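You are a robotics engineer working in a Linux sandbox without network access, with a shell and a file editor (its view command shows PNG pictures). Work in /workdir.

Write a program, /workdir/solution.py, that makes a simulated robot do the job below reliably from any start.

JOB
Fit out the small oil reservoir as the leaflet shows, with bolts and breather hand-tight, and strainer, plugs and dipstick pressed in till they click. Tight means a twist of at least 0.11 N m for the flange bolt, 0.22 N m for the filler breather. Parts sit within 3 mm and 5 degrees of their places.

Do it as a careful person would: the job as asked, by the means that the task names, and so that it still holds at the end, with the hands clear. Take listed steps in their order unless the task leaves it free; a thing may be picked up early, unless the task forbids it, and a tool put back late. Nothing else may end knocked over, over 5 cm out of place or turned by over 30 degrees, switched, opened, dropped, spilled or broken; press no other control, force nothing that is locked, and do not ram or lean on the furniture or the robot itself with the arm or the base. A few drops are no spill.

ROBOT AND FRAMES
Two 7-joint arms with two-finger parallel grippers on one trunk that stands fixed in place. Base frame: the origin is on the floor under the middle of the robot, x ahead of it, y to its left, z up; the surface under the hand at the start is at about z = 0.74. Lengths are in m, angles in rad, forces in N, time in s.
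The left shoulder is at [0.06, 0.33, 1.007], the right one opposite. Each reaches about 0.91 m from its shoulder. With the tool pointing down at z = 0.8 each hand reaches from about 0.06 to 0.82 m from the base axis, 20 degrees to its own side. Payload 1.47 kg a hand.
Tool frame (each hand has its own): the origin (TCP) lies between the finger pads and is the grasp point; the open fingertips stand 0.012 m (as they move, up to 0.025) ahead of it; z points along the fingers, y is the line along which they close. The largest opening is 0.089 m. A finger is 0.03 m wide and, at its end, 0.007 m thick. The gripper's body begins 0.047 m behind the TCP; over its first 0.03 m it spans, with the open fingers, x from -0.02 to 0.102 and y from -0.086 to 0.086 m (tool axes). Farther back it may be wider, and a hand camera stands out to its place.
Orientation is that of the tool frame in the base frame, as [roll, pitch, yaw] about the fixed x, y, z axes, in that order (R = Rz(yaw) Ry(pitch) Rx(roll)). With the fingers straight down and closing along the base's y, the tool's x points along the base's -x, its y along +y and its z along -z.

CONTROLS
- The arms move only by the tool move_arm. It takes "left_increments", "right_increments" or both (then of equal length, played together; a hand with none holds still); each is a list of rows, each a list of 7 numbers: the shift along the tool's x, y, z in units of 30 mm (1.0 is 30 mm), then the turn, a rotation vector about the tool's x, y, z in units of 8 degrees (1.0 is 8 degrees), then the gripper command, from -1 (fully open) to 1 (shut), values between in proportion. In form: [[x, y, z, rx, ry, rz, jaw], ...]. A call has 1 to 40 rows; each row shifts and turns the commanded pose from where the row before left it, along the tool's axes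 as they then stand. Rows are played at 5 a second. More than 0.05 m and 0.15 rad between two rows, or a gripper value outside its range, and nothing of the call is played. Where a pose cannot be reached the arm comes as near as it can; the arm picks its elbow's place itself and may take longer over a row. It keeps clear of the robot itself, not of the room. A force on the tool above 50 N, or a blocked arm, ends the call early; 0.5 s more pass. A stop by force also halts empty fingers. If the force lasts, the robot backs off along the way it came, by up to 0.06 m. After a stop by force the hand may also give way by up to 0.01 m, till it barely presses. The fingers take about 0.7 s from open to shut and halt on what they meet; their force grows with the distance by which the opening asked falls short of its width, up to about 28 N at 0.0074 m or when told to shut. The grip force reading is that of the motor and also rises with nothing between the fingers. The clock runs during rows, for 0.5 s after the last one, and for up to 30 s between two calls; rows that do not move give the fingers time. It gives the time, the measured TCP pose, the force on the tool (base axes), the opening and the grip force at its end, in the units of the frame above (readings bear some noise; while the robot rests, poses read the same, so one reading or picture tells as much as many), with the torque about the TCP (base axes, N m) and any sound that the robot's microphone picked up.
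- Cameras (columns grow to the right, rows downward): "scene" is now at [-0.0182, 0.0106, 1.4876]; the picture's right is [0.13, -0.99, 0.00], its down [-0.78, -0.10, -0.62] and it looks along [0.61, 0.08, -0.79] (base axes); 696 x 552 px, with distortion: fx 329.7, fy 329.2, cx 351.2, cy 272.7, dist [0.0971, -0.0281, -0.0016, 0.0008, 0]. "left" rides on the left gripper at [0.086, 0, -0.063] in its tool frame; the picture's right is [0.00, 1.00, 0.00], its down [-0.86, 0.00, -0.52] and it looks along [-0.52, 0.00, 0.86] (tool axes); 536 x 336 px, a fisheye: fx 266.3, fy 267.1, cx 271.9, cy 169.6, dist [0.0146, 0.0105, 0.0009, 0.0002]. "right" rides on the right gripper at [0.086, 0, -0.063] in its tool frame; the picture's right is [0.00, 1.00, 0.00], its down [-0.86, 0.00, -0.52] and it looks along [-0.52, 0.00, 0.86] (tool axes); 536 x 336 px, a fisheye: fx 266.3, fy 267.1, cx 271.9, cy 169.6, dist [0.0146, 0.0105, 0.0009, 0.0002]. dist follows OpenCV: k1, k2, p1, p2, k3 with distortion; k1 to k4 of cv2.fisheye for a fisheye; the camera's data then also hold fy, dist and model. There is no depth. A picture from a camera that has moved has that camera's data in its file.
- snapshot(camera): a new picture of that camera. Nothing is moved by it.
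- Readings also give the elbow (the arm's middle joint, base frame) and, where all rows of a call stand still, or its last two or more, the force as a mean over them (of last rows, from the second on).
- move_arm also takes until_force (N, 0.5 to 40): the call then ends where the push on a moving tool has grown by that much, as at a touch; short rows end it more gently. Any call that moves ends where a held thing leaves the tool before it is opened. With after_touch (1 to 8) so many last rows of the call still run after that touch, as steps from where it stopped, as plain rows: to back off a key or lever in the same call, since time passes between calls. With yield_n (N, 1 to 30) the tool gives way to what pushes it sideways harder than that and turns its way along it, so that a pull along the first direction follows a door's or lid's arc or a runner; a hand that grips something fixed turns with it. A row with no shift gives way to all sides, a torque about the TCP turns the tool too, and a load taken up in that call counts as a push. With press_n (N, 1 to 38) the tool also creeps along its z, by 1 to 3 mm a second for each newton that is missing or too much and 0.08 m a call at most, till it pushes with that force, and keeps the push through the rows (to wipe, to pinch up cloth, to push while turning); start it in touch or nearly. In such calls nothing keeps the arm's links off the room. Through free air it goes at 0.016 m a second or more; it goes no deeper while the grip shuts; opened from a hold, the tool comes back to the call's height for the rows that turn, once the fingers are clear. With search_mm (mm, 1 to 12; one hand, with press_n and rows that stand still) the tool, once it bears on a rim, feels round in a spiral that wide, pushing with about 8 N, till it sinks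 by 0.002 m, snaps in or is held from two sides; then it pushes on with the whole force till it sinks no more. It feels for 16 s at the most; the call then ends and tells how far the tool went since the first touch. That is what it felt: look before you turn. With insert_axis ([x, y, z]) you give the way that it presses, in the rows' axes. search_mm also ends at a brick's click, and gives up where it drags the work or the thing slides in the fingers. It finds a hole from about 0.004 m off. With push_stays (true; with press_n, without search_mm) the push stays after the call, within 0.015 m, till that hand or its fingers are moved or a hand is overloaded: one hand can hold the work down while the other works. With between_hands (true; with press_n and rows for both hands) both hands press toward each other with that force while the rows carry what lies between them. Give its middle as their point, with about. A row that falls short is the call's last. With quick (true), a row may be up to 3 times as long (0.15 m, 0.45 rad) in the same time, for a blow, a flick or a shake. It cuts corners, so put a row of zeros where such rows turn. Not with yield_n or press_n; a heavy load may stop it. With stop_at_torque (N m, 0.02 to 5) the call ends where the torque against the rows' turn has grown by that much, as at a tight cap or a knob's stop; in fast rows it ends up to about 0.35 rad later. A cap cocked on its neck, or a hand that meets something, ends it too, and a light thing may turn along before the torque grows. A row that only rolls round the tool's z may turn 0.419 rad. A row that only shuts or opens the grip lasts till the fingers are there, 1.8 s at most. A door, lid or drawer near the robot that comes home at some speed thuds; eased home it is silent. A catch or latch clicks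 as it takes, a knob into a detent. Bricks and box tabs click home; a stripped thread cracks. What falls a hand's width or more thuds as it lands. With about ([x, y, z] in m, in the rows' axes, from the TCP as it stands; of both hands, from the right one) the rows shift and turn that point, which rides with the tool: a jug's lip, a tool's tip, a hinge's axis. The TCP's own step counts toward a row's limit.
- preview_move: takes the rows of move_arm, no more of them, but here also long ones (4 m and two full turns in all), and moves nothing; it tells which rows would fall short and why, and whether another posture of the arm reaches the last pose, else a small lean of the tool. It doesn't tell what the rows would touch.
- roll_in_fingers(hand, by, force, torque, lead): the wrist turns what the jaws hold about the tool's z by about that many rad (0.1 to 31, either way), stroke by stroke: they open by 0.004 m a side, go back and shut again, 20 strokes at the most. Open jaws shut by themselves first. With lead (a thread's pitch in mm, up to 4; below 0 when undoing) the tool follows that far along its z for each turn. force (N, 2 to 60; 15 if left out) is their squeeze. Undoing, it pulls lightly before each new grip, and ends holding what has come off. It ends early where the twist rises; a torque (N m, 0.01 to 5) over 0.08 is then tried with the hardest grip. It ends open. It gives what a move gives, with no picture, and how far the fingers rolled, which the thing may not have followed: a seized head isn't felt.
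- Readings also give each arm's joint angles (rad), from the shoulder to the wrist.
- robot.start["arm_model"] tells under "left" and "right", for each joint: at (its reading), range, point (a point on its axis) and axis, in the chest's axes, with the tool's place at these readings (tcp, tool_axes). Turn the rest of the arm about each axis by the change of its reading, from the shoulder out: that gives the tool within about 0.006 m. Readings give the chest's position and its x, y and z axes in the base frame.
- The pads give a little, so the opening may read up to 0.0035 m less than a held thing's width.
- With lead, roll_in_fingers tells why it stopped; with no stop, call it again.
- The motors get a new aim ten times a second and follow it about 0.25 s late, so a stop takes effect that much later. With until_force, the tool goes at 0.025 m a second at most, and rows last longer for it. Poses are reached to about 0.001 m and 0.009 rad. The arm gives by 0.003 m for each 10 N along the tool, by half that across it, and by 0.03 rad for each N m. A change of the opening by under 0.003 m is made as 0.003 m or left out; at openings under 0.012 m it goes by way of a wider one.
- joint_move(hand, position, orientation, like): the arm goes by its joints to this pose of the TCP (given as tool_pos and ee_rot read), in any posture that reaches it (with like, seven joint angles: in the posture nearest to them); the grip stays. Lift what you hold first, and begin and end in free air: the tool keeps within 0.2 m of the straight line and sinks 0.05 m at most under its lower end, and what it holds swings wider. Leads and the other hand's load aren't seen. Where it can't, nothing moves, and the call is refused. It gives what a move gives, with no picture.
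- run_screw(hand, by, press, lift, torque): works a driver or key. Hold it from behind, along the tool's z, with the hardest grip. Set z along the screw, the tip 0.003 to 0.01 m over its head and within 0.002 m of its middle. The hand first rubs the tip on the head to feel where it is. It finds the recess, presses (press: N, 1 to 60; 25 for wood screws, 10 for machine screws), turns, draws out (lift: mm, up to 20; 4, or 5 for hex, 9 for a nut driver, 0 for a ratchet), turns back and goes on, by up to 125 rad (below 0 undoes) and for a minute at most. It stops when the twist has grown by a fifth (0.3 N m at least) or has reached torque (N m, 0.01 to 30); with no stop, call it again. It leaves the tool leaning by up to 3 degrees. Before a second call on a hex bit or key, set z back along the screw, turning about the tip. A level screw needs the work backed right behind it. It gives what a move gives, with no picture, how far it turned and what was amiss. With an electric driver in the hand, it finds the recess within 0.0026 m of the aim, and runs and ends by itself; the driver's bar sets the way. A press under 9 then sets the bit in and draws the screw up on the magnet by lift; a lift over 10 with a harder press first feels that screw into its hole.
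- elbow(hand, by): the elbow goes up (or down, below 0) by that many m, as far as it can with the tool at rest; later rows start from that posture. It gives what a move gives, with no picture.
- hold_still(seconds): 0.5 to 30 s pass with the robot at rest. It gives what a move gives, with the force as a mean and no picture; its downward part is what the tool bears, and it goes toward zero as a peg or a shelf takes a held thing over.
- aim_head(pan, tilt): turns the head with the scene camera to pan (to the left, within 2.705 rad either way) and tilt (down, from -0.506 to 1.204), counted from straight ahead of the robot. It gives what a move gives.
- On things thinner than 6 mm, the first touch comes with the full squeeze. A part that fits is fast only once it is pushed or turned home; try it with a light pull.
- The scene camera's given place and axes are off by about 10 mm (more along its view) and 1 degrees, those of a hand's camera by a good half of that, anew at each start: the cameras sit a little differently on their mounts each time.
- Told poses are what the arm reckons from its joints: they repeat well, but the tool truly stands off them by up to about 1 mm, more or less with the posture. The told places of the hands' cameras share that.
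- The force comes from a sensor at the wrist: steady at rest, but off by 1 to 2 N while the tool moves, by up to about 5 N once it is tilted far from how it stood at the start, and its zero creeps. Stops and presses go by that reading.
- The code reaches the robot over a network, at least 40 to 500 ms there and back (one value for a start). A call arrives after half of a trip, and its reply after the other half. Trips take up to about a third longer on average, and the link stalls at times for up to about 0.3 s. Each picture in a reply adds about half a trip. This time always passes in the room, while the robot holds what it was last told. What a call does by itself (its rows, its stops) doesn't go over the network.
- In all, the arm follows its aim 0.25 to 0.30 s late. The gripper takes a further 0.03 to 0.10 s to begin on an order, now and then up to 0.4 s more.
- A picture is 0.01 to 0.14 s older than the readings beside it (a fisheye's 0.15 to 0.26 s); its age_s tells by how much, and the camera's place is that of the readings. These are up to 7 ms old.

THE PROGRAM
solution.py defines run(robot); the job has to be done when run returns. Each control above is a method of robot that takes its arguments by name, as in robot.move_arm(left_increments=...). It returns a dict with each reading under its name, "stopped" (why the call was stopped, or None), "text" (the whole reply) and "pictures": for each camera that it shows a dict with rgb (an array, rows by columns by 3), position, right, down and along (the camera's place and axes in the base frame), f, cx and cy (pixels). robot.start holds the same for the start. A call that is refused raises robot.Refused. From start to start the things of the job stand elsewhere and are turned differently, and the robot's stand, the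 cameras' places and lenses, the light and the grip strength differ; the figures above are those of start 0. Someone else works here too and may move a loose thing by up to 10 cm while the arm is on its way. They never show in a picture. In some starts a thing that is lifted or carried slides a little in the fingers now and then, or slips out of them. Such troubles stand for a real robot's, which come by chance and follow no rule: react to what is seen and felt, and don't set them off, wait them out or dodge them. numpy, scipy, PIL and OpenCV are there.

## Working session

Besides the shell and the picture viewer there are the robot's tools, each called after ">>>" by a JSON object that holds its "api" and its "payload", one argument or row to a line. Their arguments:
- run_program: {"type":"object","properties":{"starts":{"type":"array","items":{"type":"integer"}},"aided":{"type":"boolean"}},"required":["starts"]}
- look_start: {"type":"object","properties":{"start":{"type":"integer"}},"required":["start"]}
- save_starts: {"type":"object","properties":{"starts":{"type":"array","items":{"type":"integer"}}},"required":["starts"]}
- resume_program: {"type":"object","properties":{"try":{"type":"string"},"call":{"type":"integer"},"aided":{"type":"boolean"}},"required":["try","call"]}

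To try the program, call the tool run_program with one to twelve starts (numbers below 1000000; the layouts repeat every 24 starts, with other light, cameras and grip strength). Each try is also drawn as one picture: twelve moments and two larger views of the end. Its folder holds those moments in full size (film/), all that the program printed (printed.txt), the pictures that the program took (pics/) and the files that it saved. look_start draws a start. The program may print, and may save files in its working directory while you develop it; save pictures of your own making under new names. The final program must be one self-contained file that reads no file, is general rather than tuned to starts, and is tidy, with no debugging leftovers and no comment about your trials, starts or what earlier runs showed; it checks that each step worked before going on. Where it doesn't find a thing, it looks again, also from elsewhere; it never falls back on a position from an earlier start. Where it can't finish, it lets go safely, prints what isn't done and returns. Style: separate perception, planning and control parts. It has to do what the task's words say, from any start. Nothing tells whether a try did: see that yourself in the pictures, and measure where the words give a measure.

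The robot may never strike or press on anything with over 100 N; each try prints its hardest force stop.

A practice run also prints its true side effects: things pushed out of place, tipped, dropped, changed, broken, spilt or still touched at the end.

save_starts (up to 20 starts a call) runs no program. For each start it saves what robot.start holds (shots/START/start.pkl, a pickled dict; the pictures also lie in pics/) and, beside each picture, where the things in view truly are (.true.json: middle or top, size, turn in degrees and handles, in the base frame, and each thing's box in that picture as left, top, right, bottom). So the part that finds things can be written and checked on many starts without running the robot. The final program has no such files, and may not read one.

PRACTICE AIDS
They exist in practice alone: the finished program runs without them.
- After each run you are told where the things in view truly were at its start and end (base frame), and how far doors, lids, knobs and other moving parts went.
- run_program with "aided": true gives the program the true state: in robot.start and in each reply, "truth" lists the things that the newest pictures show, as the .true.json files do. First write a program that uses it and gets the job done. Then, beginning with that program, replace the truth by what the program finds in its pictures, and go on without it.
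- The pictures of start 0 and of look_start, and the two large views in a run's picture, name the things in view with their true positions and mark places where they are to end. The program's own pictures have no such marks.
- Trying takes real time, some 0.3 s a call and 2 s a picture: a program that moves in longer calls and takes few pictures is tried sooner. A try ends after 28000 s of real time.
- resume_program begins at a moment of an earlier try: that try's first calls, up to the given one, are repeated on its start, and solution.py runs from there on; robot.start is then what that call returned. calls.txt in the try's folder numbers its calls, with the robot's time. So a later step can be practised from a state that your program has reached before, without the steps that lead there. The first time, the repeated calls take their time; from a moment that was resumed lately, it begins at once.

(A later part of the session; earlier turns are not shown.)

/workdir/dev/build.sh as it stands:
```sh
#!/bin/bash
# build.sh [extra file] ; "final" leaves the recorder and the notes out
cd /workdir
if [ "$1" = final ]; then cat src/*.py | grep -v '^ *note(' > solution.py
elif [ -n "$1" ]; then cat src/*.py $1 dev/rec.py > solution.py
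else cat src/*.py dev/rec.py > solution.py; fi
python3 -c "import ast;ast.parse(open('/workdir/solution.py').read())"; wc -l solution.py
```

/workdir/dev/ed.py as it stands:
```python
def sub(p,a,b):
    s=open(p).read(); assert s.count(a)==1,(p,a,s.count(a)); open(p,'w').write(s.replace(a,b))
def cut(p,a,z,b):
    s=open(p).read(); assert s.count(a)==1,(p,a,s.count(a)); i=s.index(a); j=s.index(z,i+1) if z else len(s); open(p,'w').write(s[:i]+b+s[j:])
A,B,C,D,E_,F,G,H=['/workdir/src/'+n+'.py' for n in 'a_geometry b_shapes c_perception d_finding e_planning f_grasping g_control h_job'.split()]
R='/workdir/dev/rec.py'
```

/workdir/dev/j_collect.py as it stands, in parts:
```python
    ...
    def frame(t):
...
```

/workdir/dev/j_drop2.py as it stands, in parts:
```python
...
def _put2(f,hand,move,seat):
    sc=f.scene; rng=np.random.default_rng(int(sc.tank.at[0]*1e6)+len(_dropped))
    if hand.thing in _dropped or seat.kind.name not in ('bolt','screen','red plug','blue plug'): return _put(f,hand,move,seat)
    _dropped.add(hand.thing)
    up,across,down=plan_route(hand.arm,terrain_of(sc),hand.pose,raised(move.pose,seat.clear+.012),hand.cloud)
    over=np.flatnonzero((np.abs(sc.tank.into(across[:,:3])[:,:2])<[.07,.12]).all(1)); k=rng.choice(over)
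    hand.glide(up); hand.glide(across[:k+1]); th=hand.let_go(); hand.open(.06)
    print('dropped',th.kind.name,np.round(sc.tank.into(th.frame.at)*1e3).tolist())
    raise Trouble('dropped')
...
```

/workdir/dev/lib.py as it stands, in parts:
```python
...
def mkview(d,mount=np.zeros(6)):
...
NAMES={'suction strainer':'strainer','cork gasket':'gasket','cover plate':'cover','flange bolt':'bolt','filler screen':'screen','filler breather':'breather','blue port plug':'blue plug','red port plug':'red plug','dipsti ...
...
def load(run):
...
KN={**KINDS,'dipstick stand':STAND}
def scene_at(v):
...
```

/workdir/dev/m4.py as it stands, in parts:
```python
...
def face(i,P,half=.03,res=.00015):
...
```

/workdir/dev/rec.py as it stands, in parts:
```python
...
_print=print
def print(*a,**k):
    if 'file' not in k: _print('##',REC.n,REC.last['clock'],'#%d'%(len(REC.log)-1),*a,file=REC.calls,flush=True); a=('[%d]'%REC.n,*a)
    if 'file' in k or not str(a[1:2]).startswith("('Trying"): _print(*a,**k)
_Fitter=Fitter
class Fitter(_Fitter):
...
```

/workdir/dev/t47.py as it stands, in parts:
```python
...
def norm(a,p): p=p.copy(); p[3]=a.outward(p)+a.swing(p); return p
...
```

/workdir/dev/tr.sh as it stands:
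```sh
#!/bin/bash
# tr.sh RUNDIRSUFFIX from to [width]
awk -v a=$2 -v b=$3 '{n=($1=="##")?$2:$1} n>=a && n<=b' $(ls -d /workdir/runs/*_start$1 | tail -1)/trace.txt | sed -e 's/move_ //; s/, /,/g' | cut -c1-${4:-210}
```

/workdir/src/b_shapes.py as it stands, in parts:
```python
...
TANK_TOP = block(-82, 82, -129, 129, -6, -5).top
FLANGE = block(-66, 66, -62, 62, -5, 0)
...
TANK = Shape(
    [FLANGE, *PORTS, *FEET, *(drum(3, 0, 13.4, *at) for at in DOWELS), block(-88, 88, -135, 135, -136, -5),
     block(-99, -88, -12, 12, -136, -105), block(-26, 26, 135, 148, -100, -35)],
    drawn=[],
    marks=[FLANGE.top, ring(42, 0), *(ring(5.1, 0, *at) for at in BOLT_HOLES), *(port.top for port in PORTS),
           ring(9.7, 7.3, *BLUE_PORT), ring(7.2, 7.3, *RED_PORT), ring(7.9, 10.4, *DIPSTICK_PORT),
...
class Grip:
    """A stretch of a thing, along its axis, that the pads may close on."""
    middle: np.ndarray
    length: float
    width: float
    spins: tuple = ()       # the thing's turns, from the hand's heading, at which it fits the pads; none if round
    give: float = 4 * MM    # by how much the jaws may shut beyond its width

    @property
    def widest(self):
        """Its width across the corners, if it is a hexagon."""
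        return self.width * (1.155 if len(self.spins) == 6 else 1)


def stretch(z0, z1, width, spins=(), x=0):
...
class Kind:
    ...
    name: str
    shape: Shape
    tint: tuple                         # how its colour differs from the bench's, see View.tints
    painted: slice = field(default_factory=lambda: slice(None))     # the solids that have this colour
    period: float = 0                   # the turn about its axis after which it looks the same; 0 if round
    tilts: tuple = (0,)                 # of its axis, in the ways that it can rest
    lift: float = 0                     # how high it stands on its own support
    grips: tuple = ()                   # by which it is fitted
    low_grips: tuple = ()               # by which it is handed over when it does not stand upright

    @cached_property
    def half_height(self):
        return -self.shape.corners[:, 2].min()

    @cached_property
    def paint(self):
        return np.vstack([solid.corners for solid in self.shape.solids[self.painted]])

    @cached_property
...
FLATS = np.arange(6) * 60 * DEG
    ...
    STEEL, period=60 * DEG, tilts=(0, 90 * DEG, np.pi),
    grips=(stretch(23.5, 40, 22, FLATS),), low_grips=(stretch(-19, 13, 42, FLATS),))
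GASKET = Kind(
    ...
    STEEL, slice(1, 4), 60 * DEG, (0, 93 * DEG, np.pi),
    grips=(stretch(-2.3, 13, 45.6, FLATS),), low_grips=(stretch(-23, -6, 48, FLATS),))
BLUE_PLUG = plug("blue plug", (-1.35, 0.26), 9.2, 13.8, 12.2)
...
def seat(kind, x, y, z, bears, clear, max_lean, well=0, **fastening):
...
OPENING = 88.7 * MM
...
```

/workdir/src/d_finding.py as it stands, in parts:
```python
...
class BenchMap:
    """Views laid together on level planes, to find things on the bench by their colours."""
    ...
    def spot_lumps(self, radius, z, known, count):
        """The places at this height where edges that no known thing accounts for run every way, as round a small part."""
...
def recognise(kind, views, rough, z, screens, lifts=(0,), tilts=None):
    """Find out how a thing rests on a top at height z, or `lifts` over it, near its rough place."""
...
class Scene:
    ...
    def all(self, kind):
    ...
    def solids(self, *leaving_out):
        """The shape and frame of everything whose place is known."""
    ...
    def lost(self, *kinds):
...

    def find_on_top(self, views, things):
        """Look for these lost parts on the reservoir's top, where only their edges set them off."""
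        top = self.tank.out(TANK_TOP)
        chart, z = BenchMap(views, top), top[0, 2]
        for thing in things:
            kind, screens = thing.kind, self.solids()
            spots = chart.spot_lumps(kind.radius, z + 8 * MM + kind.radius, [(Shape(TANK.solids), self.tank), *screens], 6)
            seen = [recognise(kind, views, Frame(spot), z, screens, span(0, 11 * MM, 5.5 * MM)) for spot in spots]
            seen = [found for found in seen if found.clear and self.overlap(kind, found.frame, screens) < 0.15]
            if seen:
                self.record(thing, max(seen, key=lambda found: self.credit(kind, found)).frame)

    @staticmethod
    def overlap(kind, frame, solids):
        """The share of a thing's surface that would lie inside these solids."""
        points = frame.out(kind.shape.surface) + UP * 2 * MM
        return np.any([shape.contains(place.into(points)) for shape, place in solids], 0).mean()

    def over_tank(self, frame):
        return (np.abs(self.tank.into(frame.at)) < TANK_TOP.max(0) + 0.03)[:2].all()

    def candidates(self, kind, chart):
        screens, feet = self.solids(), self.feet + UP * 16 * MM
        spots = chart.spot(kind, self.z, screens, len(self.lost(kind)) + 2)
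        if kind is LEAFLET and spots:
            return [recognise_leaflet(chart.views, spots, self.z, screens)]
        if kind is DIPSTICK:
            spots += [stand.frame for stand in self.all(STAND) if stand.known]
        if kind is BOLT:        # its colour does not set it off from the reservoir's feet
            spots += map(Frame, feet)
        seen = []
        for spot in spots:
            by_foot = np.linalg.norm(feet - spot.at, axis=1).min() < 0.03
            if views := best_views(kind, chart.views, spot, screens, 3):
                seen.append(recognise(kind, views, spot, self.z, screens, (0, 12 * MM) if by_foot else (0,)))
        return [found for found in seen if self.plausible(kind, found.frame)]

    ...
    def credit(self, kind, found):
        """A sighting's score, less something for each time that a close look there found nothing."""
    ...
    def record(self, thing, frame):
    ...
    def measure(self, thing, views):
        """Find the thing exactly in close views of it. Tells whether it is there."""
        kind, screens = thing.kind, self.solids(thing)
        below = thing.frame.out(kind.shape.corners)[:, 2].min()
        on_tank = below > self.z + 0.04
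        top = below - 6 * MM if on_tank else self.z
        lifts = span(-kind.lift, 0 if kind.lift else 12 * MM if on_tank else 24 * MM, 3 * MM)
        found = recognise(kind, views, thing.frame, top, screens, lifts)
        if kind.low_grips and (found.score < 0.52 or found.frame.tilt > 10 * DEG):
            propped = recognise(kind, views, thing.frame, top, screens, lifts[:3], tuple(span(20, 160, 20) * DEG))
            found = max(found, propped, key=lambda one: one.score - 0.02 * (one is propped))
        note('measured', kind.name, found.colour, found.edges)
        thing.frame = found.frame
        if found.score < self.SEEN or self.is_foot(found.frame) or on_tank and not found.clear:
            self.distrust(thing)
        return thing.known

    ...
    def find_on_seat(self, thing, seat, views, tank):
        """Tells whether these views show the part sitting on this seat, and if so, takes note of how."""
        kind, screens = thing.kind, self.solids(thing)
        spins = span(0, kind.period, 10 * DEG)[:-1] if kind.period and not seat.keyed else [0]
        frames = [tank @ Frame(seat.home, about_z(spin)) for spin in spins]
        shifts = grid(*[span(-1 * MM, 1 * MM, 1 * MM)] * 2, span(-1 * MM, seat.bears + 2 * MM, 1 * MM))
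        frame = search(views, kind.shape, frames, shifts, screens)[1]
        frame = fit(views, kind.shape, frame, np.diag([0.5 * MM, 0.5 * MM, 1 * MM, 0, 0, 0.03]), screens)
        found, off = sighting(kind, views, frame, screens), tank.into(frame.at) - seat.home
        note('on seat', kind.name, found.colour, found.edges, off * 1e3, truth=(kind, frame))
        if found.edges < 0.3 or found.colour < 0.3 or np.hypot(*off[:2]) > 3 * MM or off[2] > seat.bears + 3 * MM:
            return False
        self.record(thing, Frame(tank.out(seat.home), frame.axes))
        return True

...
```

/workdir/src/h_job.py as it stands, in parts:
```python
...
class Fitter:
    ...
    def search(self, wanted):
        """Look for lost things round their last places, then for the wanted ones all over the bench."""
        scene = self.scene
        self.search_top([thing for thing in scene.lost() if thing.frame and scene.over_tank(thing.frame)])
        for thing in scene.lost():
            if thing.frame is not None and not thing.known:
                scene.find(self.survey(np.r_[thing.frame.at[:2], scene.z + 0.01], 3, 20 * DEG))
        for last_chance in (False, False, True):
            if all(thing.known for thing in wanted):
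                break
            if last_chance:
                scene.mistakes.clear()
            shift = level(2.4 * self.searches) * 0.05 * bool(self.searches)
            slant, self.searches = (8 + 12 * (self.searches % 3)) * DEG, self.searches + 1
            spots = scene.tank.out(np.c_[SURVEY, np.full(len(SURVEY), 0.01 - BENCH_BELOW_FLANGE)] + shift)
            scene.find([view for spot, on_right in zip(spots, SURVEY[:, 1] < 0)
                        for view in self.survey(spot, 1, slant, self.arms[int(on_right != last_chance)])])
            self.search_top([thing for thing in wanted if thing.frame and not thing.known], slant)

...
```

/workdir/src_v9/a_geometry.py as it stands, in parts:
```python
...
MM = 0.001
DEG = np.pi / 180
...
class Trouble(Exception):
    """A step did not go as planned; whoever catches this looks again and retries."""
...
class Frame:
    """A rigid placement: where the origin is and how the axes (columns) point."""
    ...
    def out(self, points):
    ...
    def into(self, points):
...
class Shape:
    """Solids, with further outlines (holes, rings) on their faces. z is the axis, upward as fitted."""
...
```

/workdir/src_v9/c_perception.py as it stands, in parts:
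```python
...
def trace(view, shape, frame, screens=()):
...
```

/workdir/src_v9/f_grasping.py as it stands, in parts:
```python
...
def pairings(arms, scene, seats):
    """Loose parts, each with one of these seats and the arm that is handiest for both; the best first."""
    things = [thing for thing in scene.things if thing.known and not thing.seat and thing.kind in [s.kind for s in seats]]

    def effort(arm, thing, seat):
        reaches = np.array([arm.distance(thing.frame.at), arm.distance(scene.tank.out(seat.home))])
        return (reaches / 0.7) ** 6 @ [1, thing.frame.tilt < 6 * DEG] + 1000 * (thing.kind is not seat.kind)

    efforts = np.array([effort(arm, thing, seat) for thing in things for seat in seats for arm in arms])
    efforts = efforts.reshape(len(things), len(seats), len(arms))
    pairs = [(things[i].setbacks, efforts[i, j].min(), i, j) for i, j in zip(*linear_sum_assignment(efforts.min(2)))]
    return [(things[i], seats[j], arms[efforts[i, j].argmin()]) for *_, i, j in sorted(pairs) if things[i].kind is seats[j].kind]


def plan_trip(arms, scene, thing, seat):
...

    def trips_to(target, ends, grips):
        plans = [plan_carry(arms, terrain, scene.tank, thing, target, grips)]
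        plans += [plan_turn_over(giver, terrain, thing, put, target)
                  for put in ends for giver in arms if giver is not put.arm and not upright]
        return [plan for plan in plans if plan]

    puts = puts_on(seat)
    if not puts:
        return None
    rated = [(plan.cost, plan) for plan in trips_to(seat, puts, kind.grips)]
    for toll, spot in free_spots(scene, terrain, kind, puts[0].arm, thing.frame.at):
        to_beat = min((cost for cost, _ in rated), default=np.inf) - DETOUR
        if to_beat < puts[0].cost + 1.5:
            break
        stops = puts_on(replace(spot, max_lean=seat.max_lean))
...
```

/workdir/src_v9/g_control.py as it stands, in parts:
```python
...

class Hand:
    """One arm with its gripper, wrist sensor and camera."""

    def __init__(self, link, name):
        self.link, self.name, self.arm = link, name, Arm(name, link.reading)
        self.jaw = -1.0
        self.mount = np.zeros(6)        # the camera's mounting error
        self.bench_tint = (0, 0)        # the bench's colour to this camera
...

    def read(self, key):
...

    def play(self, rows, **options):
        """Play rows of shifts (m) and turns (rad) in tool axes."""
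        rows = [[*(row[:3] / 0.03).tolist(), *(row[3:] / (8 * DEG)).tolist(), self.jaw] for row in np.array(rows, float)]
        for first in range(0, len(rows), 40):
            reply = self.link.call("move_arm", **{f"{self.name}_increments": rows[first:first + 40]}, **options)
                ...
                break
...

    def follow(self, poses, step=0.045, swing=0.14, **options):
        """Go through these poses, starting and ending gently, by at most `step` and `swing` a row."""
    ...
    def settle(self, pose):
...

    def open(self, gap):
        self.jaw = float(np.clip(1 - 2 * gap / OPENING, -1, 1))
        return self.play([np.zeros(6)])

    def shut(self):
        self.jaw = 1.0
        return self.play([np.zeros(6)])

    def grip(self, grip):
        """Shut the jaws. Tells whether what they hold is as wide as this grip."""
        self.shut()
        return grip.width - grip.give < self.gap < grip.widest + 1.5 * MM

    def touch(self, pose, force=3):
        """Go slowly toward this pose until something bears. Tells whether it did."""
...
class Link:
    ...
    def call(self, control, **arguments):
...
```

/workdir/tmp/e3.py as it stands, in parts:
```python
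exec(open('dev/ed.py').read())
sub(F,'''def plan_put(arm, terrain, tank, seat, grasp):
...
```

```bash
cd /workdir && cat > tmp/e.py <<'EOF'
exec(open('dev/ed.py').read())
sub(B,"""    low_grips: tuple = ()               # by which it is handed over when it does not stand upright
""","""    low_grips: tuple = ()               # by which it is handed over when it does not stand upright
    crisp: float = 0.38                 # the share of its edges that has to show among things of its own colour
""")
sub(B,"low_grips=(stretch(-19, 13, 42, FLATS),))","low_grips=(stretch(-19, 13, 42, FLATS),), crisp=0.3)")
sub(B,"low_grips=(stretch(-23, -6, 48, FLATS),))","low_grips=(stretch(-23, -6, 48, FLATS),), crisp=0.27)")
sub(D,'''    @property
    def clear(self):
        """Whether it counts even among things of the same colour."""
        return self.edges > 0.38 and self.colour > 0.5

''','')
sub(D,"""            seen = [found for found in seen if found.clear and self.overlap(kind, found.frame, screens) < 0.15]
""","""            seen = [found for found in seen if found.edges > kind.crisp and found.colour > 0.5
                    and self.credit(kind, found) > self.SEEN and self.overlap(kind, found.frame, screens) < 0.15]
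""")
sub(D,"on_tank and not found.clear:","on_tank and found.edges < kind.crisp:")
sub(D,"if found.edges < 0.3 or found.colour < 0.3 or","if found.edges < kind.crisp or found.colour < 0.3 or")
sub(F,'''    """Loose parts, each with one of these seats and the arm that is handiest for both; the best first."""''',
'''    """Loose parts, each with one of these seats and the arm that is handiest for both.

    A part that lies in the way on top of the reservoir comes first, then the easiest.
    """''')
sub(F,"""    pairs = [(things[i].setbacks, efforts[i, j].min(), i, j) for i, j in zip(*linear_sum_assignment(efforts.min(2)))]
""","""    pairs = [(things[i].frame.at[2] < scene.z + 0.1, things[i].setbacks, efforts[i, j].min(), i, j)
             for i, j in zip(*linear_sum_assignment(efforts.min(2)))]
""")
sub(F,"""    if not puts:
        return None
""","""    if not puts:
        raise Trouble(f"neither hand can bring the {kind.name} to its seat")
""")
EOF
python3 tmp/e.py; grep -n "class Trouble" -A3 src/*.py; cat > dev/j_shut.py <<'EOF'

def run(robot):
    f=Fitter(robot); h=f.hands[0]; g0=h.gap; p0=h.pose; print(g0,p0)
    def show(tag,r): print(tag,r['stopped'],r.get('stops so far'),h.gap,h.read('wrist_force'),np.round((h.pose-p0)*1e3,1))
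    def back(): h.open(g0); h.settle(p0)
    def ramp(**o):
        gaps=[*np.arange(g0-.0031,.012,-.0031),0]; h.jaw=1.
        return f.link.call('move_arm',left_increments=[[0]*6+[float(1-2*g/OPENING)] for g in gaps],**o)
    h.open(g0)
    for _ in range(2):
        show('ramp',ramp()); back()
        h.jaw=1.; show('yield',h.play([np.zeros(6)]*3,yield_n=5)); back()
    for _ in range(2):
        show('plain',h.shut()); back()
EOF
dev/build.sh dev/j_shut.py
```

```text
src/a_geometry.py:24:class Trouble(Exception):
src/a_geometry.py-25-    """A step did not go as planned; whoever catches this looks again and retries."""
src/a_geometry.py-26-
src/a_geometry.py-27-
2632 solution.py
```

>>> {"api": "resume_program", "payload": {
  "try": "035_start330",
  "call": 1512,
  "aided": true
}}

```text
start 330: the program crashed; ended at 3490 s after 6 calls; force stops 0; side effects: none; picture: runs/046_start330/film.png
truly, at the start (base frame, m): cork gasket middle [0.515, 0.295, 0.755], turned -103.0 degrees; cover plate middle [0.329, 0.209, 0.753], turned -84.0 degrees; filler screen middle [0.626, -0.363, 0.758], turned 24.0 degrees; suction strainer middle [0.463, 0.412, 0.761], turned 6.0 degrees; flange bolt middle [0.67, -0.15, 0.752], turned 59.0 degrees; flange bolt middle [0.359, -0.475, 0.752], turned 128.0 degrees; flange bolt middle [0.738, -0.065, 0.752], turned -113.0 degrees; flange bolt middle [0.429, -0.162, 0.752], turned 131.0 degrees; filler breather middle [0.72, -0.238, 0.763], turned -79.0 degrees; red port plug middle [0.573, -0.344, 0.752], turned -91.0 degrees; blue port plug middle [0.533, -0.453, 0.752], turned -1.0 degrees; dipstick middle [0.478, -0.248, 0.808], turned -81.0 degrees; gasket rest middle [0.515, 0.295, 0.747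], turned -103.0 degrees; dipstick stand middle [0.478, -0.248, 0.79], turned -81.0 degrees; bolt holder middle [0.35, -0.305, 0.751], turned -90.0 degrees; leaflet middle [0.77, 0.274, 0.873], turned -84.0 degrees
truly, at the end (base frame, m): cork gasket middle [0.47, -0.01, 0.877], turned -90.0 degrees; cover plate middle [0.47, -0.01, 0.892], turned -90.0 degrees; filler screen middle [0.626, -0.363, 0.758], turned 24.0 degrees; suction strainer middle [0.47, -0.01, 0.832], turned 60.0 degrees; flange bolt middle [0.419, 0.037, 0.882], turned 97.0 degrees; flange bolt middle [0.419, -0.057, 0.882], turned -157.0 degrees; flange bolt middle [0.521, -0.057, 0.882], turned -80.0 degrees; flange bolt middle [0.489, -0.161, 0.751], turned 167.0 degrees; filler breather middle [0.72, -0.238, 0.763], turned -79.0 degrees; red port plug middle [0.573, -0.344, 0.752], turned -91.0 degrees; blue port plug middle [0.533, -0.453, 0.752], turned -1.0 degrees; dipstick middle [0.478, -0.248, 0.808], turned -81.0 degrees; gasket rest middle [0.515, 0.295, 0.747], turned -103.0 degrees; leaflet middle [0.77, 0.274, 0.873], turned -84.0 degrees; dipstick stand middle [0.478, -0.248, 0.79], turned -81.0 degrees; bolt holder middle [0.35, -0.305, 0.751], turned -90.0 degrees
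[0] 0.0308 [ 0.3878      0.1507      0.7687      1.90458442 -0.40500234  0.00330202]
[2] ramp None None 0.0254 [-2.9  9.9 18.3] [ -0.9   0.2   1.3 -21.4   5.   -8.5]
[6] cpu 0 pictures 0
Traceback (most recent call last):
  File "solution.py", line 2629, in run
    try: _run(REC)
         ~~~~^^^^^
  File "solution.py", line 2560, in run
    show('ramp',ramp()); back()
                         ~~~~^^
  File "solution.py", line 2554, in back
    def back(): h.open(g0); h.settle(p0)
                            ~~~~~~~~^^^^
  File "solution.py", line 1969, in settle
    self.glide(pose)
    ~~~~~~~~~~^^^^^^
  File "solution.py", line 1963, in glide
    raise Trouble(f"the {self.name} arm did not get there: {reply['stopped'] or 'it fell short'}")
<run_path>.Trouble: the left arm did not get there: stopped in row 2 (left hand): the held thing left the tool; the commanded pose is now the measured one
```

```bash
cd /workdir && python3 - <<'EOF'
s=open('dev/j_shut.py').read()
s=s.replace("def back(): h.open(g0); h.settle(p0)","def back(): h.open(g0+.006); h.follow([p0]); h.follow([p0]); h.open(g0); h.follow([p0])").replace("    h.open(g0)\n    for _ in range(2):","    h.open(g0)\n    for _ in range(3):").replace("    for _ in range(2):\n        show('plain'","        show('plain'")
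open('dev/j_shut.py','w').write(s)
EOF
dev/build.sh dev/j_shut.py
```

```text
2631 solution.py
```

>>> {"api": "resume_program", "payload": {
  "try": "035_start330",
  "call": 1512
}}

```text
start 330: the program ran to its end; ended at 3545 s after 55 calls; force stops 2, the hardest at 59 N; side effects: none; picture: runs/047_start330/film.png
truly, at the start (base frame, m): cork gasket middle [0.515, 0.295, 0.755], turned -103.0 degrees; cover plate middle [0.329, 0.209, 0.753], turned -84.0 degrees; filler screen middle [0.626, -0.363, 0.758], turned 24.0 degrees; suction strainer middle [0.463, 0.412, 0.761], turned 6.0 degrees; flange bolt middle [0.67, -0.15, 0.752], turned 59.0 degrees; flange bolt middle [0.359, -0.475, 0.752], turned 128.0 degrees; flange bolt middle [0.738, -0.065, 0.752], turned -113.0 degrees; flange bolt middle [0.429, -0.162, 0.752], turned 131.0 degrees; filler breather middle [0.72, -0.238, 0.763], turned -79.0 degrees; red port plug middle [0.573, -0.344, 0.752], turned -91.0 degrees; blue port plug middle [0.533, -0.453, 0.752], turned -1.0 degrees; dipstick middle [0.478, -0.248, 0.808], turned -81.0 degrees; gasket rest middle [0.515, 0.295, 0.747], turned -103.0 degrees; dipstick stand middle [0.478, -0.248, 0.79], turned -81.0 degrees; bolt holder middle [0.35, -0.305, 0.751], turned -90.0 degrees; leaflet middle [0.77, 0.274, 0.873], turned -84.0 degrees
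truly, at the end (base frame, m): cork gasket middle [0.47, -0.01, 0.877], turned -90.0 degrees; cover plate middle [0.47, -0.01, 0.892], turned -90.0 degrees; filler screen middle [0.626, -0.363, 0.758], turned 24.0 degrees; flange bolt middle [0.419, 0.037, 0.882], turned 97.0 degrees; flange bolt middle [0.419, -0.057, 0.882], turned -157.0 degrees; flange bolt middle [0.521, -0.057, 0.882], turned -80.0 degrees; flange bolt middle [0.489, -0.161, 0.751], turned 167.0 degrees; filler breather middle [0.72, -0.238, 0.763], turned -79.0 degrees; red port plug middle [0.573, -0.344, 0.752], turned -91.0 degrees; blue port plug middle [0.533, -0.453, 0.752], turned -1.0 degrees; dipstick middle [0.478, -0.248, 0.808], turned -81.0 degrees; gasket rest middle [0.515, 0.295, 0.747], turned -103.0 degrees; leaflet middle [0.77, 0.274, 0.873], turned -84.0 degrees; dipstick stand middle [0.478, -0.248, 0.79], turned -81.0 degrees; bolt holder middle [0.35, -0.305, 0.751], turned -90.0 degrees
[0] 0.0308 [ 0.3878      0.1507      0.7687      1.90458442 -0.40500234  0.00330202]
[2] ramp None None 0.0257 [-1.2  8.4 16.7] [ -1.    0.    1.2  -9.6   7.  -10.3]
[8] yield None None 0.0304 [6.4 0.1 4.4] [ 1.1 -1.5 -0.1 -8.2 -5.  -1.8]
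[14] plain stopped in row 1 (left hand): the force on the tool passed its limit at 59 N (the readings are from after the stop); the commanded pose is now the measured one 1, the hardest at 59 N 0.016 [ 3.2 -1.2  1.9] [-1.7  1.3  1.6  6.8  4.   2.8]
[20] ramp stopped in row 7 (left hand): the held thing left the tool; the commanded pose is now the measured one 1, the hardest at 59 N 0.016 [ 3.5 -0.8  2.9] [-1.7  1.1  1.5  4.2 -0.   1.8]
[26] yield None 1, the hardest at 59 N 0.0296 [ 3.3 -0.2  3.1] [ 0.5 -0.2  0.4 -1.2  0.  -6.6]
[32] plain stopped in row 1 (left hand): the force on the tool passed its limit at 50 N (the readings are from after the stop); the commanded pose is now the measured one 2, the hardest at 59 N 0.016 [ 2.5 -0.3  2.3] [-1.5  1.1  1.6  1.2  5.  -2.8]
[38] ramp None 2, the hardest at 59 N 0.0289 [ 0.7 -1.   2.4] [ 0.3 -0.1  0.5 -7.4  4.  -8.5]
[44] yield None 2, the hardest at 59 N 0.016 [2.1 1.1 5.9] [-1.4  1.   1.8  0.8  1.  -1.8]
[50] plain None 2, the hardest at 59 N 0.0293 [1.1 0.3 3. ] [ 0.3  0.2  0.1 -5.   7.  -9.4]
[55] cpu 0 pictures 0
```

```bash
cd /workdir && cat > tmp/e.py <<'EOF'
exec(open('dev/ed.py').read())
sub(G,'''        self.jaw = -1.0
''','''        self.asked = OPENING            # the opening that the jaws were last told
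''')
sub(G,'''    def play(self, rows, **options):
        """Play rows of shifts (m) and turns (rad) in tool axes."""
        rows = [[*(row[:3] / 0.03).tolist(), *(row[3:] / (8 * DEG)).tolist(), self.jaw] for row in np.array(rows, float)]
''','''    def play(self, rows, gaps=None, **options):
        """Play rows of shifts (m) and turns (rad) in tool axes, with an opening for each if it is to change."""
        gaps = np.clip(gaps or [self.asked] * len(rows), 0, OPENING)
        rows = np.c_[rows / np.repeat([0.03, 8 * DEG], 3), 1 - 2 * gaps / OPENING].tolist()
        self.asked = gaps[-1]
''')
cut(G,'    def open(self, gap):','    def touch(','''    def open(self, gap):
        self.play([np.zeros(6)], [gap])

    def shut(self):
        self.open(0)

    def grip(self, grip):
        """Shut the jaws, slowly until they meet. Tells whether what they hold is as wide as this grip."""
        if gaps := [*np.arange(self.gap, max(grip.width - JAW_STEP, 0.012), -JAW_STEP)[1:]]:
            self.play([np.zeros(6)] * len(gaps), gaps)
        self.shut()
        return grip.width - grip.give < self.gap < grip.widest + 1.5 * MM

''')
sub(G,'''class Hand:
''','''JAW_STEP = 3.2 * MM     # a little more than the least change of the opening that the gripper makes


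class Hand:
''')
EOF
python3 tmp/e.py; grep -n "\.jaw\b" src/*.py dev/rec.py dev/j_drop2.py; python3 dev/lint.py; python3 - <<'EOF'
s=open('/workdir/dev/j_drop2.py').read()
s=s.replace("if hand.thing in _dropped or seat.kind.name not in ('bolt','screen','red plug','blue plug'):","if seat.kind in _dropped or seat.kind.name not in ('bolt','screen','breather','red plug','blue plug'):").replace("_dropped.add(hand.thing)","_dropped.add(seat.kind)")
open('/workdir/dev/j_drop2.py','w').write(s)
s=open('/workdir/dev/rec.py').read()
s=s.replace("""    if 'file' in k or not str(a[1:2]).startswith("('Trying"): _print(*a,**k)""","    _print(*a,**k)")
open('/workdir/dev/rec.py','w').write(s)
EOF
dev/build.sh dev/j_drop2.py
```

```text
undefined set()
unused [] {'_'} []
2642 solution.py
```

>>> {"api": "run_program", "payload": {
  "starts": [329,327,318],
  "aided": true
}}

```text
start 329: the program ran to its end; ended at 4500 s after 2004 calls; force stops 0; side effects: ot bolt4 on the floor; picture: runs/048_start329/film.png
truly, at the start (base frame, m): cork gasket middle [0.715, 0.21, 0.755], turned -90.0 degrees; cover plate middle [0.542, 0.186, 0.753], turned -66.0 degrees; filler screen middle [0.471, -0.232, 0.758], turned -79.0 degrees; suction strainer middle [0.647, 0.334, 0.761], turned 112.0 degrees; flange bolt middle [0.716, -0.527, 0.752], turned 180.0 degrees; flange bolt middle [0.634, -0.403, 0.752], turned 111.0 degrees; flange bolt middle [0.51, -0.484, 0.752], turned 166.0 degrees; flange bolt middle [0.548, -0.008, 0.752], turned 48.0 degrees; filler breather middle [0.921, -0.19, 0.763], turned 121.0 degrees; red port plug middle [0.659, -0.48, 0.752], turned -179.0 degrees; blue port plug middle [0.783, -0.334, 0.752], turned -137.0 degrees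; dipstick middle [0.641, -0.207, 0.808], turned -120.0 degrees; bolt holder middle [0.55, -0.355, 0.751], turned -90.0 degrees; dipstick stand middle [0.641, -0.207, 0.79], turned -120.0 degrees
truly, at the end (base frame, m): cork gasket middle [0.67, -0.06, 0.877], turned -90.0 degrees; cover plate middle [0.67, -0.06, 0.892], turned -90.0 degrees; filler screen middle [0.471, -0.232, 0.758], turned -79.0 degrees; flange bolt middle [0.619, -0.107, 0.882], turned -142.0 degrees; flange bolt middle [0.721, -0.107, 0.882], turned 142.0 degrees; flange bolt middle [0.721, -0.013, 0.882], turned -83.0 degrees; filler breather middle [0.921, -0.19, 0.763], turned 121.0 degrees; red port plug middle [0.659, -0.48, 0.752], turned -179.0 degrees; blue port plug middle [0.783, -0.334, 0.752], turned -137.0 degrees; dipstick middle [0.641, -0.207, 0.808], turned -120.0 degrees
1.0, -47.0, 6.0], 0), ([51.0, 47.0, 6.0], 0)]
[1340] top bolt False true [([-51.0, -48.0, 6.0], 0), ([51.0, -47.0, 6.0], 0), ([51.0, 47.0, 6.0], 0)]
[1383] top bolt False true [([-51.0, -48.0, 6.0], 0), ([51.0, -47.0, 6.0], 0), ([51.0, 47.0, 6.0], 0)]
[1383] Trying again: no bolt is in sight.
[1395] top bolt ([39.0, -103.0, 16.0], 62) true [([-51.0, -48.0, 6.0], 0), ([51.0, -47.0, 6.0], 0), ([51.0, 47.0, 6.0], 0)]
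[1411] Trying again: the fingers did not shut on the bolt as they should.
[1424] top bolt False true [([-51.0, -48.0, 6.0], 0), ([51.0, -47.0, 6.0], 0), ([51.0, 47.0, 6.0], 0)]
[1472] top bolt False true [([-51.0, -48.0, 6.0], 0), ([51.0, -47.0, 6.0], 0), ([51.0, 47.0, 6.0], 0)]
[1512] top bolt False true [([-51.0, -48.0, 6.0], 0), ([51.0, -47.0, 6.0], 0), ([51.0, 47.0, 6.0], 0)]
[1555] top bolt False true [([-51.0, -48.0, 6.0], 0), ([51.0, -47.0, 6.0], 0), ([51.0, 47.0, 6.0], 0)]
[1555] Trying again: no bolt is in sight.
[1567] top bolt False true [([-51.0, -48.0, 6.0], 0), ([51.0, -47.0, 6.0], 0), ([51.0, 47.0, 6.0], 0)]
[1615] top bolt False true [([-51.0, -48.0, 6.0], 0), ([51.0, -47.0, 6.0], 0), ([51.0, 47.0, 6.0], 0)]
[1654] top bolt ([39.0, -103.0, 16.0], 58) true [([-51.0, -48.0, 6.0], 0), ([51.0, -47.0, 6.0], 0), ([51.0, 47.0, 6.0], 0)]
[1667] Trying again: the fingers did not shut on the bolt as they should.
[1680] top bolt False true [([-51.0, -48.0, 6.0], 0), ([51.0, -47.0, 6.0], 0), ([51.0, 47.0, 6.0], 0)]
[1731] Trying again: the bolt is not where it was.
[1781] top bolt ([40.0, -102.0, 16.0], 62) true [([-51.0, -48.0, 6.0], 0), ([51.0, -47.0, 6.0], 0), ([51.0, 47.0, 6.0], 0)]
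[1796] Trying again: the fingers did not shut on the bolt as they should.
[1809] top bolt False true [([-51.0, -48.0, 6.0], 0), ([51.0, -47.0, 6.0], 0), ([51.0, 47.0, 6.0], 0)]
[1857] top bolt False true [([-51.0, -48.0, 6.0], 0), ([51.0, -47.0, 6.0], 0), ([51.0, 47.0, 6.0], 0)]
[1896] top bolt False true [([-51.0, -48.0, 6.0], 0), ([51.0, -47.0, 6.0], 0), ([51.0, 47.0, 6.0], 0)]
[1936] top bolt False true [([-51.0, -48.0, 6.0], 0), ([51.0, -47.0, 6.0], 0), ([51.0, 47.0, 6.0], 0)]
[1936] Trying again: no bolt is in sight.
[1948] top bolt ([39.0, -103.0, 16.0], 62) true [([-51.0, -48.0, 6.0], 0), ([51.0, -47.0, 6.0], 0), ([51.0, 47.0, 6.0], 0)]
[1962] Trying again: the fingers did not shut on the bolt as they should.
[1975] top bolt False true [([-51.0, -48.0, 6.0], 0), ([51.0, -47.0, 6.0], 0), ([51.0, 47.0, 6.0], 0)]
[2004] CUT OFF
[2004] cpu 874 pictures 455

start 327: the program ran to its end; ended at 2288 s after 1040 calls; force stops 0; side effects: none; picture: runs/048_start327/film.png
truly, at the start (base frame, m): cork gasket middle [0.665, 0.134, 0.755], turned -117.0 degrees; cover plate middle [0.408, 0.188, 0.753], turned -162.0 degrees; filler screen middle [0.598, -0.473, 0.758], turned -82.0 degrees; suction strainer middle [0.566, 0.317, 0.761], turned -96.0 degrees; flange bolt middle [0.356, -0.499, 0.752], turned -98.0 degrees; flange bolt middle [0.585, -0.415, 0.752], turned -94.0 degrees; flange bolt middle [0.36, -0.326, 0.752], turned -151.0 degrees; flange bolt middle [0.542, -0.357, 0.752], turned -94.0 degrees; filler breather middle [0.771, -0.313, 0.763], turned 121.0 degrees; blue port plug middle [0.495, -0.554, 0.752], turned -99.0 degrees; dipstick middle [0.664, -0.317, 0.808], turned -101.0 degrees
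truly, at the end (base frame, m): cork gasket middle [0.57, -0.11, 0.877], turned 90.0 degrees; cover plate middle [0.57, -0.11, 0.892], turned 90.0 degrees; flange bolt middle [0.621, -0.157, 0.882], turned 23.0 degrees; flange bolt middle [0.519, -0.157, 0.882], turned -53.0 degrees; flange bolt middle [0.621, -0.063, 0.882], turned -164.0 degrees; flange bolt middle [0.519, -0.063, 0.882], turned -52.0 degrees; filler breather middle [0.57, -0.11, 0.916], turned 180.0 degrees; red port plug middle [0.526, -0.214, 0.886], turned 101.0 degrees; blue port plug middle [0.614, -0.214, 0.886], turned -165.0 degrees; dipstick middle [0.57, -0.006, 0.854], turned -71.0 degrees; bolt holder middle [0.45, -0.405, 0.751], turned -90.0 degrees
[205] Trying again: the fingers did not shut on the bolt as they should.
[237] dropped bolt [-57.0, -55.0, 38.0]
[237] Trying again: dropped.
[258] top bolt ([-35.0, -51.0, 17.0], 101) true [([-35.0, -53.0, 18.0], 102)]
[610] dropped screen [7.0, -77.0, 61.0]
[610] Trying again: dropped.
[622] top screen ([7.0, -77.0, 12.0], 0) true [([8.0, -78.0, 12.0], 0)]
[670] dropped breather [45.0, -45.0, 79.0]
[670] Trying again: dropped.
[682] top breather ([63.0, -62.0, 22.0], 0) true [([61.0, -58.0, 27.0], 26)]
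[779] dropped blue plug [15.0, -58.0, 90.0]
[779] Trying again: dropped.
[791] top blue plug ([-30.0, -57.0, 17.0], 0) true [([-28.0, -58.0, 23.0], 154)]
[855] Trying again: the blue plug does not go in.
[889] dropped red plug [29.0, -77.0, 48.0]
[889] Trying again: dropped.
[902] top red plug ([-13.0, -75.0, 5.0], 98) true [([-12.0, -76.0, 5.0], 98)]
[1040] All parts are fitted.
[1040] cpu 258 pictures 159

start 318: the program ran to its end; ended at 3313 s after 1355 calls; force stops 0; side effects: none; picture: runs/048_start318/film.png
truly, at the start (base frame, m): cork gasket middle [0.636, 0.481, 0.755], turned -72.0 degrees; cover plate middle [0.399, 0.293, 0.753], turned 12.0 degrees; filler screen middle [0.795, -0.046, 0.758], turned 130.0 degrees; suction strainer middle [0.402, 0.442, 0.761], turned -52.0 degrees; flange bolt middle [0.394, 0.095, 0.752], turned -101.0 degrees; flange bolt middle [0.512, -0.301, 0.752], turned -160.0 degrees; flange bolt middle [0.448, 0.11, 0.752], turned 84.0 degrees; flange bolt middle [0.42, 0.177, 0.752], turned -169.0 degrees; filler breather middle [0.8, 0.071, 0.763], turned -168.0 degrees; blue port plug middle [0.524, -0.042, 0.752], turned -160.0 degrees; dipstick middle [0.6, -0.004, 0.808], turned -64.0 degrees; bolt holder middle [0.45, -0.105, 0.751], turned -90.0 degrees; gasket rest middle [0.636, 0.481, 0.747], turned -72.0 degrees; dipstick stand middle [0.6, -0.004, 0.79], turned -64.0 degrees
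truly, at the end (base frame, m): cork gasket middle [0.57, 0.19, 0.877], turned -90.0 degrees; cover plate middle [0.57, 0.19, 0.892], turned -90.0 degrees; filler screen middle [0.57, 0.19, 0.895], turned 90.0 degrees; flange bolt middle [0.519, 0.237, 0.882], turned -68.0 degrees; flange bolt middle [0.519, 0.143, 0.882], turned -112.0 degrees; flange bolt middle [0.621, 0.237, 0.882], turned 98.0 degrees; flange bolt middle [0.621, 0.143, 0.882], turned -144.0 degrees; filler breather middle [0.988, 0.262, 0.764], turned -176.0 degrees; red port plug middle [0.706, 0.129, 0.752], turned 53.0 degrees; blue port plug middle [0.524, -0.042, 0.752], turned -160.0 degrees; dipstick middle [0.6, -0.004, 0.808], turned -64.0 degrees
[204] dropped bolt [-64.0, 33.0, 39.0]
[204] Trying again: dropped.
[225] top bolt ([-65.0, 32.0, 19.0], 0) true [([-64.0, 31.0, 20.0], 0)]
[538] dropped screen [14.0, -15.0, 69.0]
[538] Trying again: dropped.
[558] top screen ([19.0, -80.0, 9.0], 81) true [([19.0, -77.0, 14.0], 107)]
[628] dropped breather [65.0, -32.0, 76.0]
[628] Trying again: dropped.
[640] top breather False true []
[657] Trying again: no way to take the breather was found.
[677] Trying again: no way to take the breather was found.
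[729] Trying again: no way to take the breather was found.
[784] top breather False true []
[824] top breather False true []
[861] Trying again: no way to take the breather was found.
[881] Trying again: no way to take the breather was found.
[936] top breather False true []
[976] top breather False true []
[1015] Trying again: no way to take the breather was found.
[1035] Trying again: no way to take the breather was found.
[1089] top breather False true []
[1133] top breather False true []
[1173] top breather False true []
[1173] Trying again: no breather is in sight.
[1192] Trying again: no way to take the breather was found.
[1212] Trying again: no way to take the breather was found.
[1267] top breather False true []
[1311] top breather False true []
[1350] Trying again: no way to take the breather was found.
[1355] Giving up: too many tries have failed.
[1355] Not fitted: breather, blue plug, red plug, dipstick.
[1355] cpu 659 pictures 285
```

```bash
cd /workdir && grep '^##' runs/048_start329/trace.txt | awk '$2>=230 && $2<=900' | grep -v "stroke\| seat \|touch\| put\|in hand" | cut -c1-150 | head -50; echo; dev/tr.sh 327 196 206 250;  echo; grep '^##' runs/048_start327/trace.txt | awk '$2>=790 && $2<=885' | cut -c1-150
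```

```text
## 238 519.3 #51 top bolt False true []
## 253 566.6 #56 measured bolt 0.713 0.493
## 253 566.6 #56 plan bolt right -15.0 1.513 False True 0.629 err [-0.6, -0.6, -0.4] tilt 0/0
## 262 593.3 #58 gripped [9.2, -0.0, 29.9] -15.0
## 266 601.0 #58 dropped bolt [-65.0, -26.0, 45.0]
## 266 601.0 #58 Trying again: dropped.
## 286 645.7 #64 top bolt ([39.0, -103.0, 16.0], 63) true []
## 292 665.4 #66 measured bolt 0.816 0.532
## 292 665.4 #66 plan bolt right 0.0 1.975 False False 1.081 err [76.0, 236.6, 133.3] tilt 59/0
## 299 690.0 #67 Trying again: the fingers did not shut on the bolt as they should.
## 312 719.9 #70 top bolt ([39.0, -103.0, 16.0], 63) true []
## 318 740.1 #72 measured bolt 0.93 0.488
## 318 740.1 #72 plan bolt right 5.0 1.136 True True 1.643 err [78.7, 228.8, 139.8] tilt 137/0
## 328 767.1 #73 Trying again: the fingers did not shut on the bolt as they should.
## 341 798.1 #76 top bolt False true []
## 390 911.0 #90 top bolt False true []
## 429 992.4 #101 top bolt False true []
## 468 1060.6 #112 top bolt ([-0.0, 119.0, 18.0], 0) true []
## 474 1077.7 #114 measured bolt 0.862 0.296
## 474 1077.7 #114 Trying again: the bolt is not where it was.
## 486 1111.3 #117 top bolt False true []
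## 500 1148.8 #122 measured bolt 0.824 0.503
## 500 1148.8 #122 plan bolt right 0.0 0.384 False True 0.304 err [-0.4, 0.5, -0.6] tilt 0/0
## 509 1165.7 #124 gripped [0.2, 0.0, 28.4] 0.0
## 576 1303.1 #129 measured bolt 0.798 0.53
## 576 1303.1 #129 plan bolt right 5.0 0.635 False True 0.402 err [-0.3, 0.2, -0.5] tilt 0/0
## 584 1322.7 #131 gripped [-1.0, -0.0, 29.7] 5.0
## 675 1491.9 #136 measured bolt 0.762 0.469
## 675 1491.9 #136 plan bolt right 10.0 0.818 False True 0.748 err [0.2, 0.5, -0.2] tilt 0/0
## 683 1510.8 #138 gripped [-1.3, -0.0, 29.5] 10.0
## 829 1741.3 #143 measured bolt 0.586 0.322
## 829 1741.3 #143 Trying again: the bolt is not where it was.
## 842 1775.6 #146 top bolt False true [([-51.0, -48.0, 6.0], 0), ([51.0, -47.0, 6.0], 0), ([51.0, 47.0, 6.0], 0)]
## 893 1894.8 #159 measured bolt 0.694 0.313
## 893 1894.8 #159 Trying again: the bolt is not where it was.

196 451.3 r 16  [0.3539,-0.4993,0.831] [-3.14,0.005,1.227] F [0.2,-0.4,0.0] T [0.07,0.03,-0.01] g 0.0888 q [-0.4,-0.2,-0.1,2.7,-0.0,0.6,-1.7]  
197 snapshot right #39 
## 197 451.3 #39 measured bolt 0.854 0.483
## 197 451.3 #39 plan bolt right 0.0 0.395 False True 0.303 err [-0.5,0.1,0.1] tilt 0/0
198 455.8 r 1  [0.3539,-0.4993,0.831] [-3.14,0.005,1.227] F [0.1,-0.4,-0.1] T [0.06,0.0,-0.01] g 0.0888 q [-0.4,-0.2,-0.1,2.7,-0.0,0.6,-1.7]  
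199 460.1 r 18  [0.356,-0.4991,0.8312] [3.138,-0.002,-0.679] F [0.3,-0.2,0.0] T [0.04,0.04,-0.01] g 0.0888 q [-0.6,-0.2,0.1,2.7,0.0,0.6,0.1]  
200 snapshot right #40 
201 461.9 r 1  [0.356,-0.4991,0.8312] [3.138,-0.002,-0.677] F [0.2,-0.4,-0.1] T [0.06,0.03,-0.01] g 0.0372 q [-0.6,-0.2,0.1,2.7,0.0,0.6,0.1]  PART bolt [0.356,-0.499,0.752] [-0.2,-0.4,79.2] tilt 0
202 466.8 r 21 {'until_force': 4} [0.3557,-0.4995,0.78] [3.138,-0.002,-0.677] F [0.1,-0.6,0.2] T [0.1,0.0,-0.01] g 0.0372 q [-0.6,-0.0,0.1,2.7,0.0,0.4,0.2]  PART bolt [0.351,-0.556,0.752] [31.7,46.9,28.2] tilt 180
203 467.9 r 2  [0.3558,-0.4992,0.7801] [-3.14,0.0,-0.686] F [0.6,-0.1,0.1] T [0.03,0.07,-0.01] g 0.0372 q [-0.6,-0.0,0.1,2.7,0.0,0.5,0.2]  PART bolt [0.351,-0.556,0.752] [32.3,47.0,28.0] tilt 180
204 470.1 r 7  [0.3558,-0.4987,0.7803] [-3.135,0.003,-0.684] F [0.1,-0.4,0.2] T [0.07,0.01,-0.01] g 0.0149 q [-0.6,-0.0,0.1,2.7,0.0,0.5,0.1]  PART bolt [0.351,-0.556,0.752] [32.6,47.6,27.9] tilt 180
205 471.2 r 1  [0.3558,-0.4987,0.7803] [-3.135,0.003,-0.684] F [0.3,-0.4,0.2] T [0.07,0.03,-0.01] g 0.0 q [-0.6,-0.0,0.1,2.7,0.0,0.5,0.1]  PART bolt [0.351,-0.556,0.752] [32.6,47.6,27.9] tilt 180
## 205 471.2 #40 Trying again: the fingers did not shut on the bolt as they should.
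206 472.3 r 1  [0.3558,-0.4987,0.7803] [-3.135,0.003,-0.684] F [0.2,-0.4,0.3] T [0.06,0.02,-0.01] g 0.0108 q [-0.6,-0.0,0.1,2.7,0.0,0.5,0.1]  PART bolt [0.351,-0.556,0.752] [32.6,47.6,27.9] tilt 180

## 791 1767.9 #121 top blue plug ([-30.0, -57.0, 17.0], 0) true [([-28.0, -58.0, 23.0], 154)]
## 797 1786.3 #123 measured blue plug 0.982 0.511
## 797 1786.3 #123 plan blue plug right 0.0 0.788 False True 0.002 err [-1.0, -0.1, -5.9] tilt 0/154
## 806 1804.6 #125 gripped [-0.5, 0.0, 30.9] 0.0
## 811 1812.0 #126 in hand blue plug [-0.15, 0.21, -0.12] [0.0, -0.06, -0.0] 0.46 err [-1.0, 1.2, -5.1] tilt 0/155
## 811 1812.0 #126 seat [0.87, 0.18, 0.0] -0.0 -0.004
## 813 1815.6 #126 touch [0.1, -0.1, 5.0]
## 822 1832.3 #127 in hand blue plug [0.08, 0.35, 0.41] [0.0, -0.13, 0.0] 0.408 err [-1.3, 1.0, -6.1] tilt 0/160
## 822 1832.3 #127 seat [0.58, -0.13, 0.0] -0.001 -0.004
## 825 1836.9 #127 touch [-0.7, -0.4, 5.8]
## 834 1853.7 #128 in hand blue plug [0.2, -0.2, -1.4] [0.0, -0.17, 0.0] 0.379 err [-2.1, 0.7, -5.1] tilt 1/164
## 834 1853.7 #128 seat [0.77, 0.02, 0.0] -0.002 -0.004
## 836 1857.3 #128 touch [0.4, 0.1, 6.5]
## 845 1874.1 #129 in hand blue plug [0.4, 0.2, -1.3] [0.0, -0.01, 0.0] 0.338 err [-2.4, 0.8, -4.6] tilt 3/166
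## 845 1874.1 #129 seat [0.9, 0.07, 0.0] -0.0 -0.004
## 847 1877.6 #129 touch [-0.7, -0.4, 6.4]
## 855 1894.4 #129 Trying again: the blue plug does not go in.
## 873 1927.6 #131 measured red plug 0.891 0.686
## 873 1927.6 #131 plan red plug right -10.0 1.408 False True 0.497 err [-0.2, 1.0, -0.6] tilt 0/0
## 885 1950.8 #133 gripped [-4.1, 0.0, 27.5] -10.0
```

```bash
cd /workdir && cat > tmp/e.py <<'EOF'
exec(open('dev/ed.py').read())
cut(D,'    def find_on_top(self','    @staticmethod\n    def overlap','''    def find_on_top(self, views, things):
        """Look for these lost parts on the reservoir's top, where only their edges set them off."""
        top = self.tank.out(TANK_TOP)
        chart, z = BenchMap(views, top), top[0, 2]
        for thing in things:
            kind, screens, seen = thing.kind, self.solids(), []
            for spot in chart.spot_lumps(kind.radius, z + 8 * MM + kind.radius, [(Shape(TANK.solids), self.tank), *screens], 6):
                on_flange = self.is_over(FLANGE.top, spot, kind.radius)
                found = recognise(kind, views, Frame(spot), z, screens, (0, 5.5 * MM, 11 * MM) if on_flange else (0,))
                if found.edges > kind.crisp and found.colour > 0.5 and self.overlap(kind, found.frame, screens) < 0.15:
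                    seen.append(found)
            best = max(seen, key=lambda found: self.credit(kind, found), default=None)
            if best and self.credit(kind, best) > self.SEEN:
                self.record(thing, best.frame)

''')
cut(D,'    def over_tank(self','    def candidates(','''    def is_over(self, face, point, margin):
        """Whether the point lies over this face of the reservoir, or within a margin of it."""
        return (np.abs(self.tank.into(point)) < face.max(0) + margin)[:2].all()

''')
sub(H,"scene.over_tank(thing.frame)","scene.is_over(TANK_TOP, thing.frame.at, 0.03)")
EOF
python3 tmp/e.py; python3 dev/lint.py; cat > dev/t66.py <<'EOF'
# replays the top searches of aided runs
exec(open('dev/lib.py').read()); cv2.setNumThreads(1)
import re
for run in sys.argv[1:]:
    L=pickle.load(open('runs/%s/log.pkl'%run,'rb')); o=[]
    for i,name,rest in re.findall(r'#(\d+) top (bolt|screen|breather|red plug|blue plug) (.*)',open('runs/%s/trace.txt'%run).read())[:14]:
        i=int(i); V=[mkview(L[k],L[k]['mount']) for k in range(i-2,i+1)]
        for v in V: v.bench_tint=v.d['bench_tint']
        sc=scene_at(V[-1]); th=sc.lost(KN[name])[0]; sc.find_on_top(V,[th])
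        T=[t for t in V[-1].d['truth'] if NAMES.get(t['name'])==name and t['centre'][2]>.86 and not any(x.known and x is not th and np.linalg.norm(x.frame.at-t['centre'])<.008 for x in sc.things)]
        o.append('%s:%s'%(name,('hit' if any(np.linalg.norm(t['centre']-th.frame.at)<.012 for t in T) else 'FALSE%s'%np.round(sc.tank.into(th.frame.at)*1e3)) if th.known else 'MISS' if T else 'none'))
    print(run,*o,flush=True)
EOF
(OMP_NUM_THREADS=1 timeout 550 python3 dev/t66.py 048_start329 045_start326 048_start327 > tmp/o1 2>&1 & OMP_NUM_THREADS=1 timeout 550 python3 dev/t66.py 045_start329 048_start318 > tmp/o2 2>&1; wait); cat tmp/o1 tmp/o2
```

```text
undefined set()
unused [] {'_'} []
048_start329 bolt:none bolt:none bolt:none bolt:none bolt:none bolt:none bolt:none bolt:none bolt:none bolt:none bolt:none bolt:none bolt:FALSE[ -6. 102.   8.] bolt:none
045_start326 bolt:hit bolt:hit bolt:hit bolt:hit bolt:hit bolt:hit bolt:MISS bolt:hit screen:none blue plug:hit red plug:none
048_start327 bolt:hit screen:hit breather:hit blue plug:hit red plug:hit
045_start329 bolt:hit bolt:hit bolt:none
048_start318 bolt:hit screen:hit breather:none breather:none breather:none breather:none breather:none breather:none breather:none breather:none breather:none breather:none
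```

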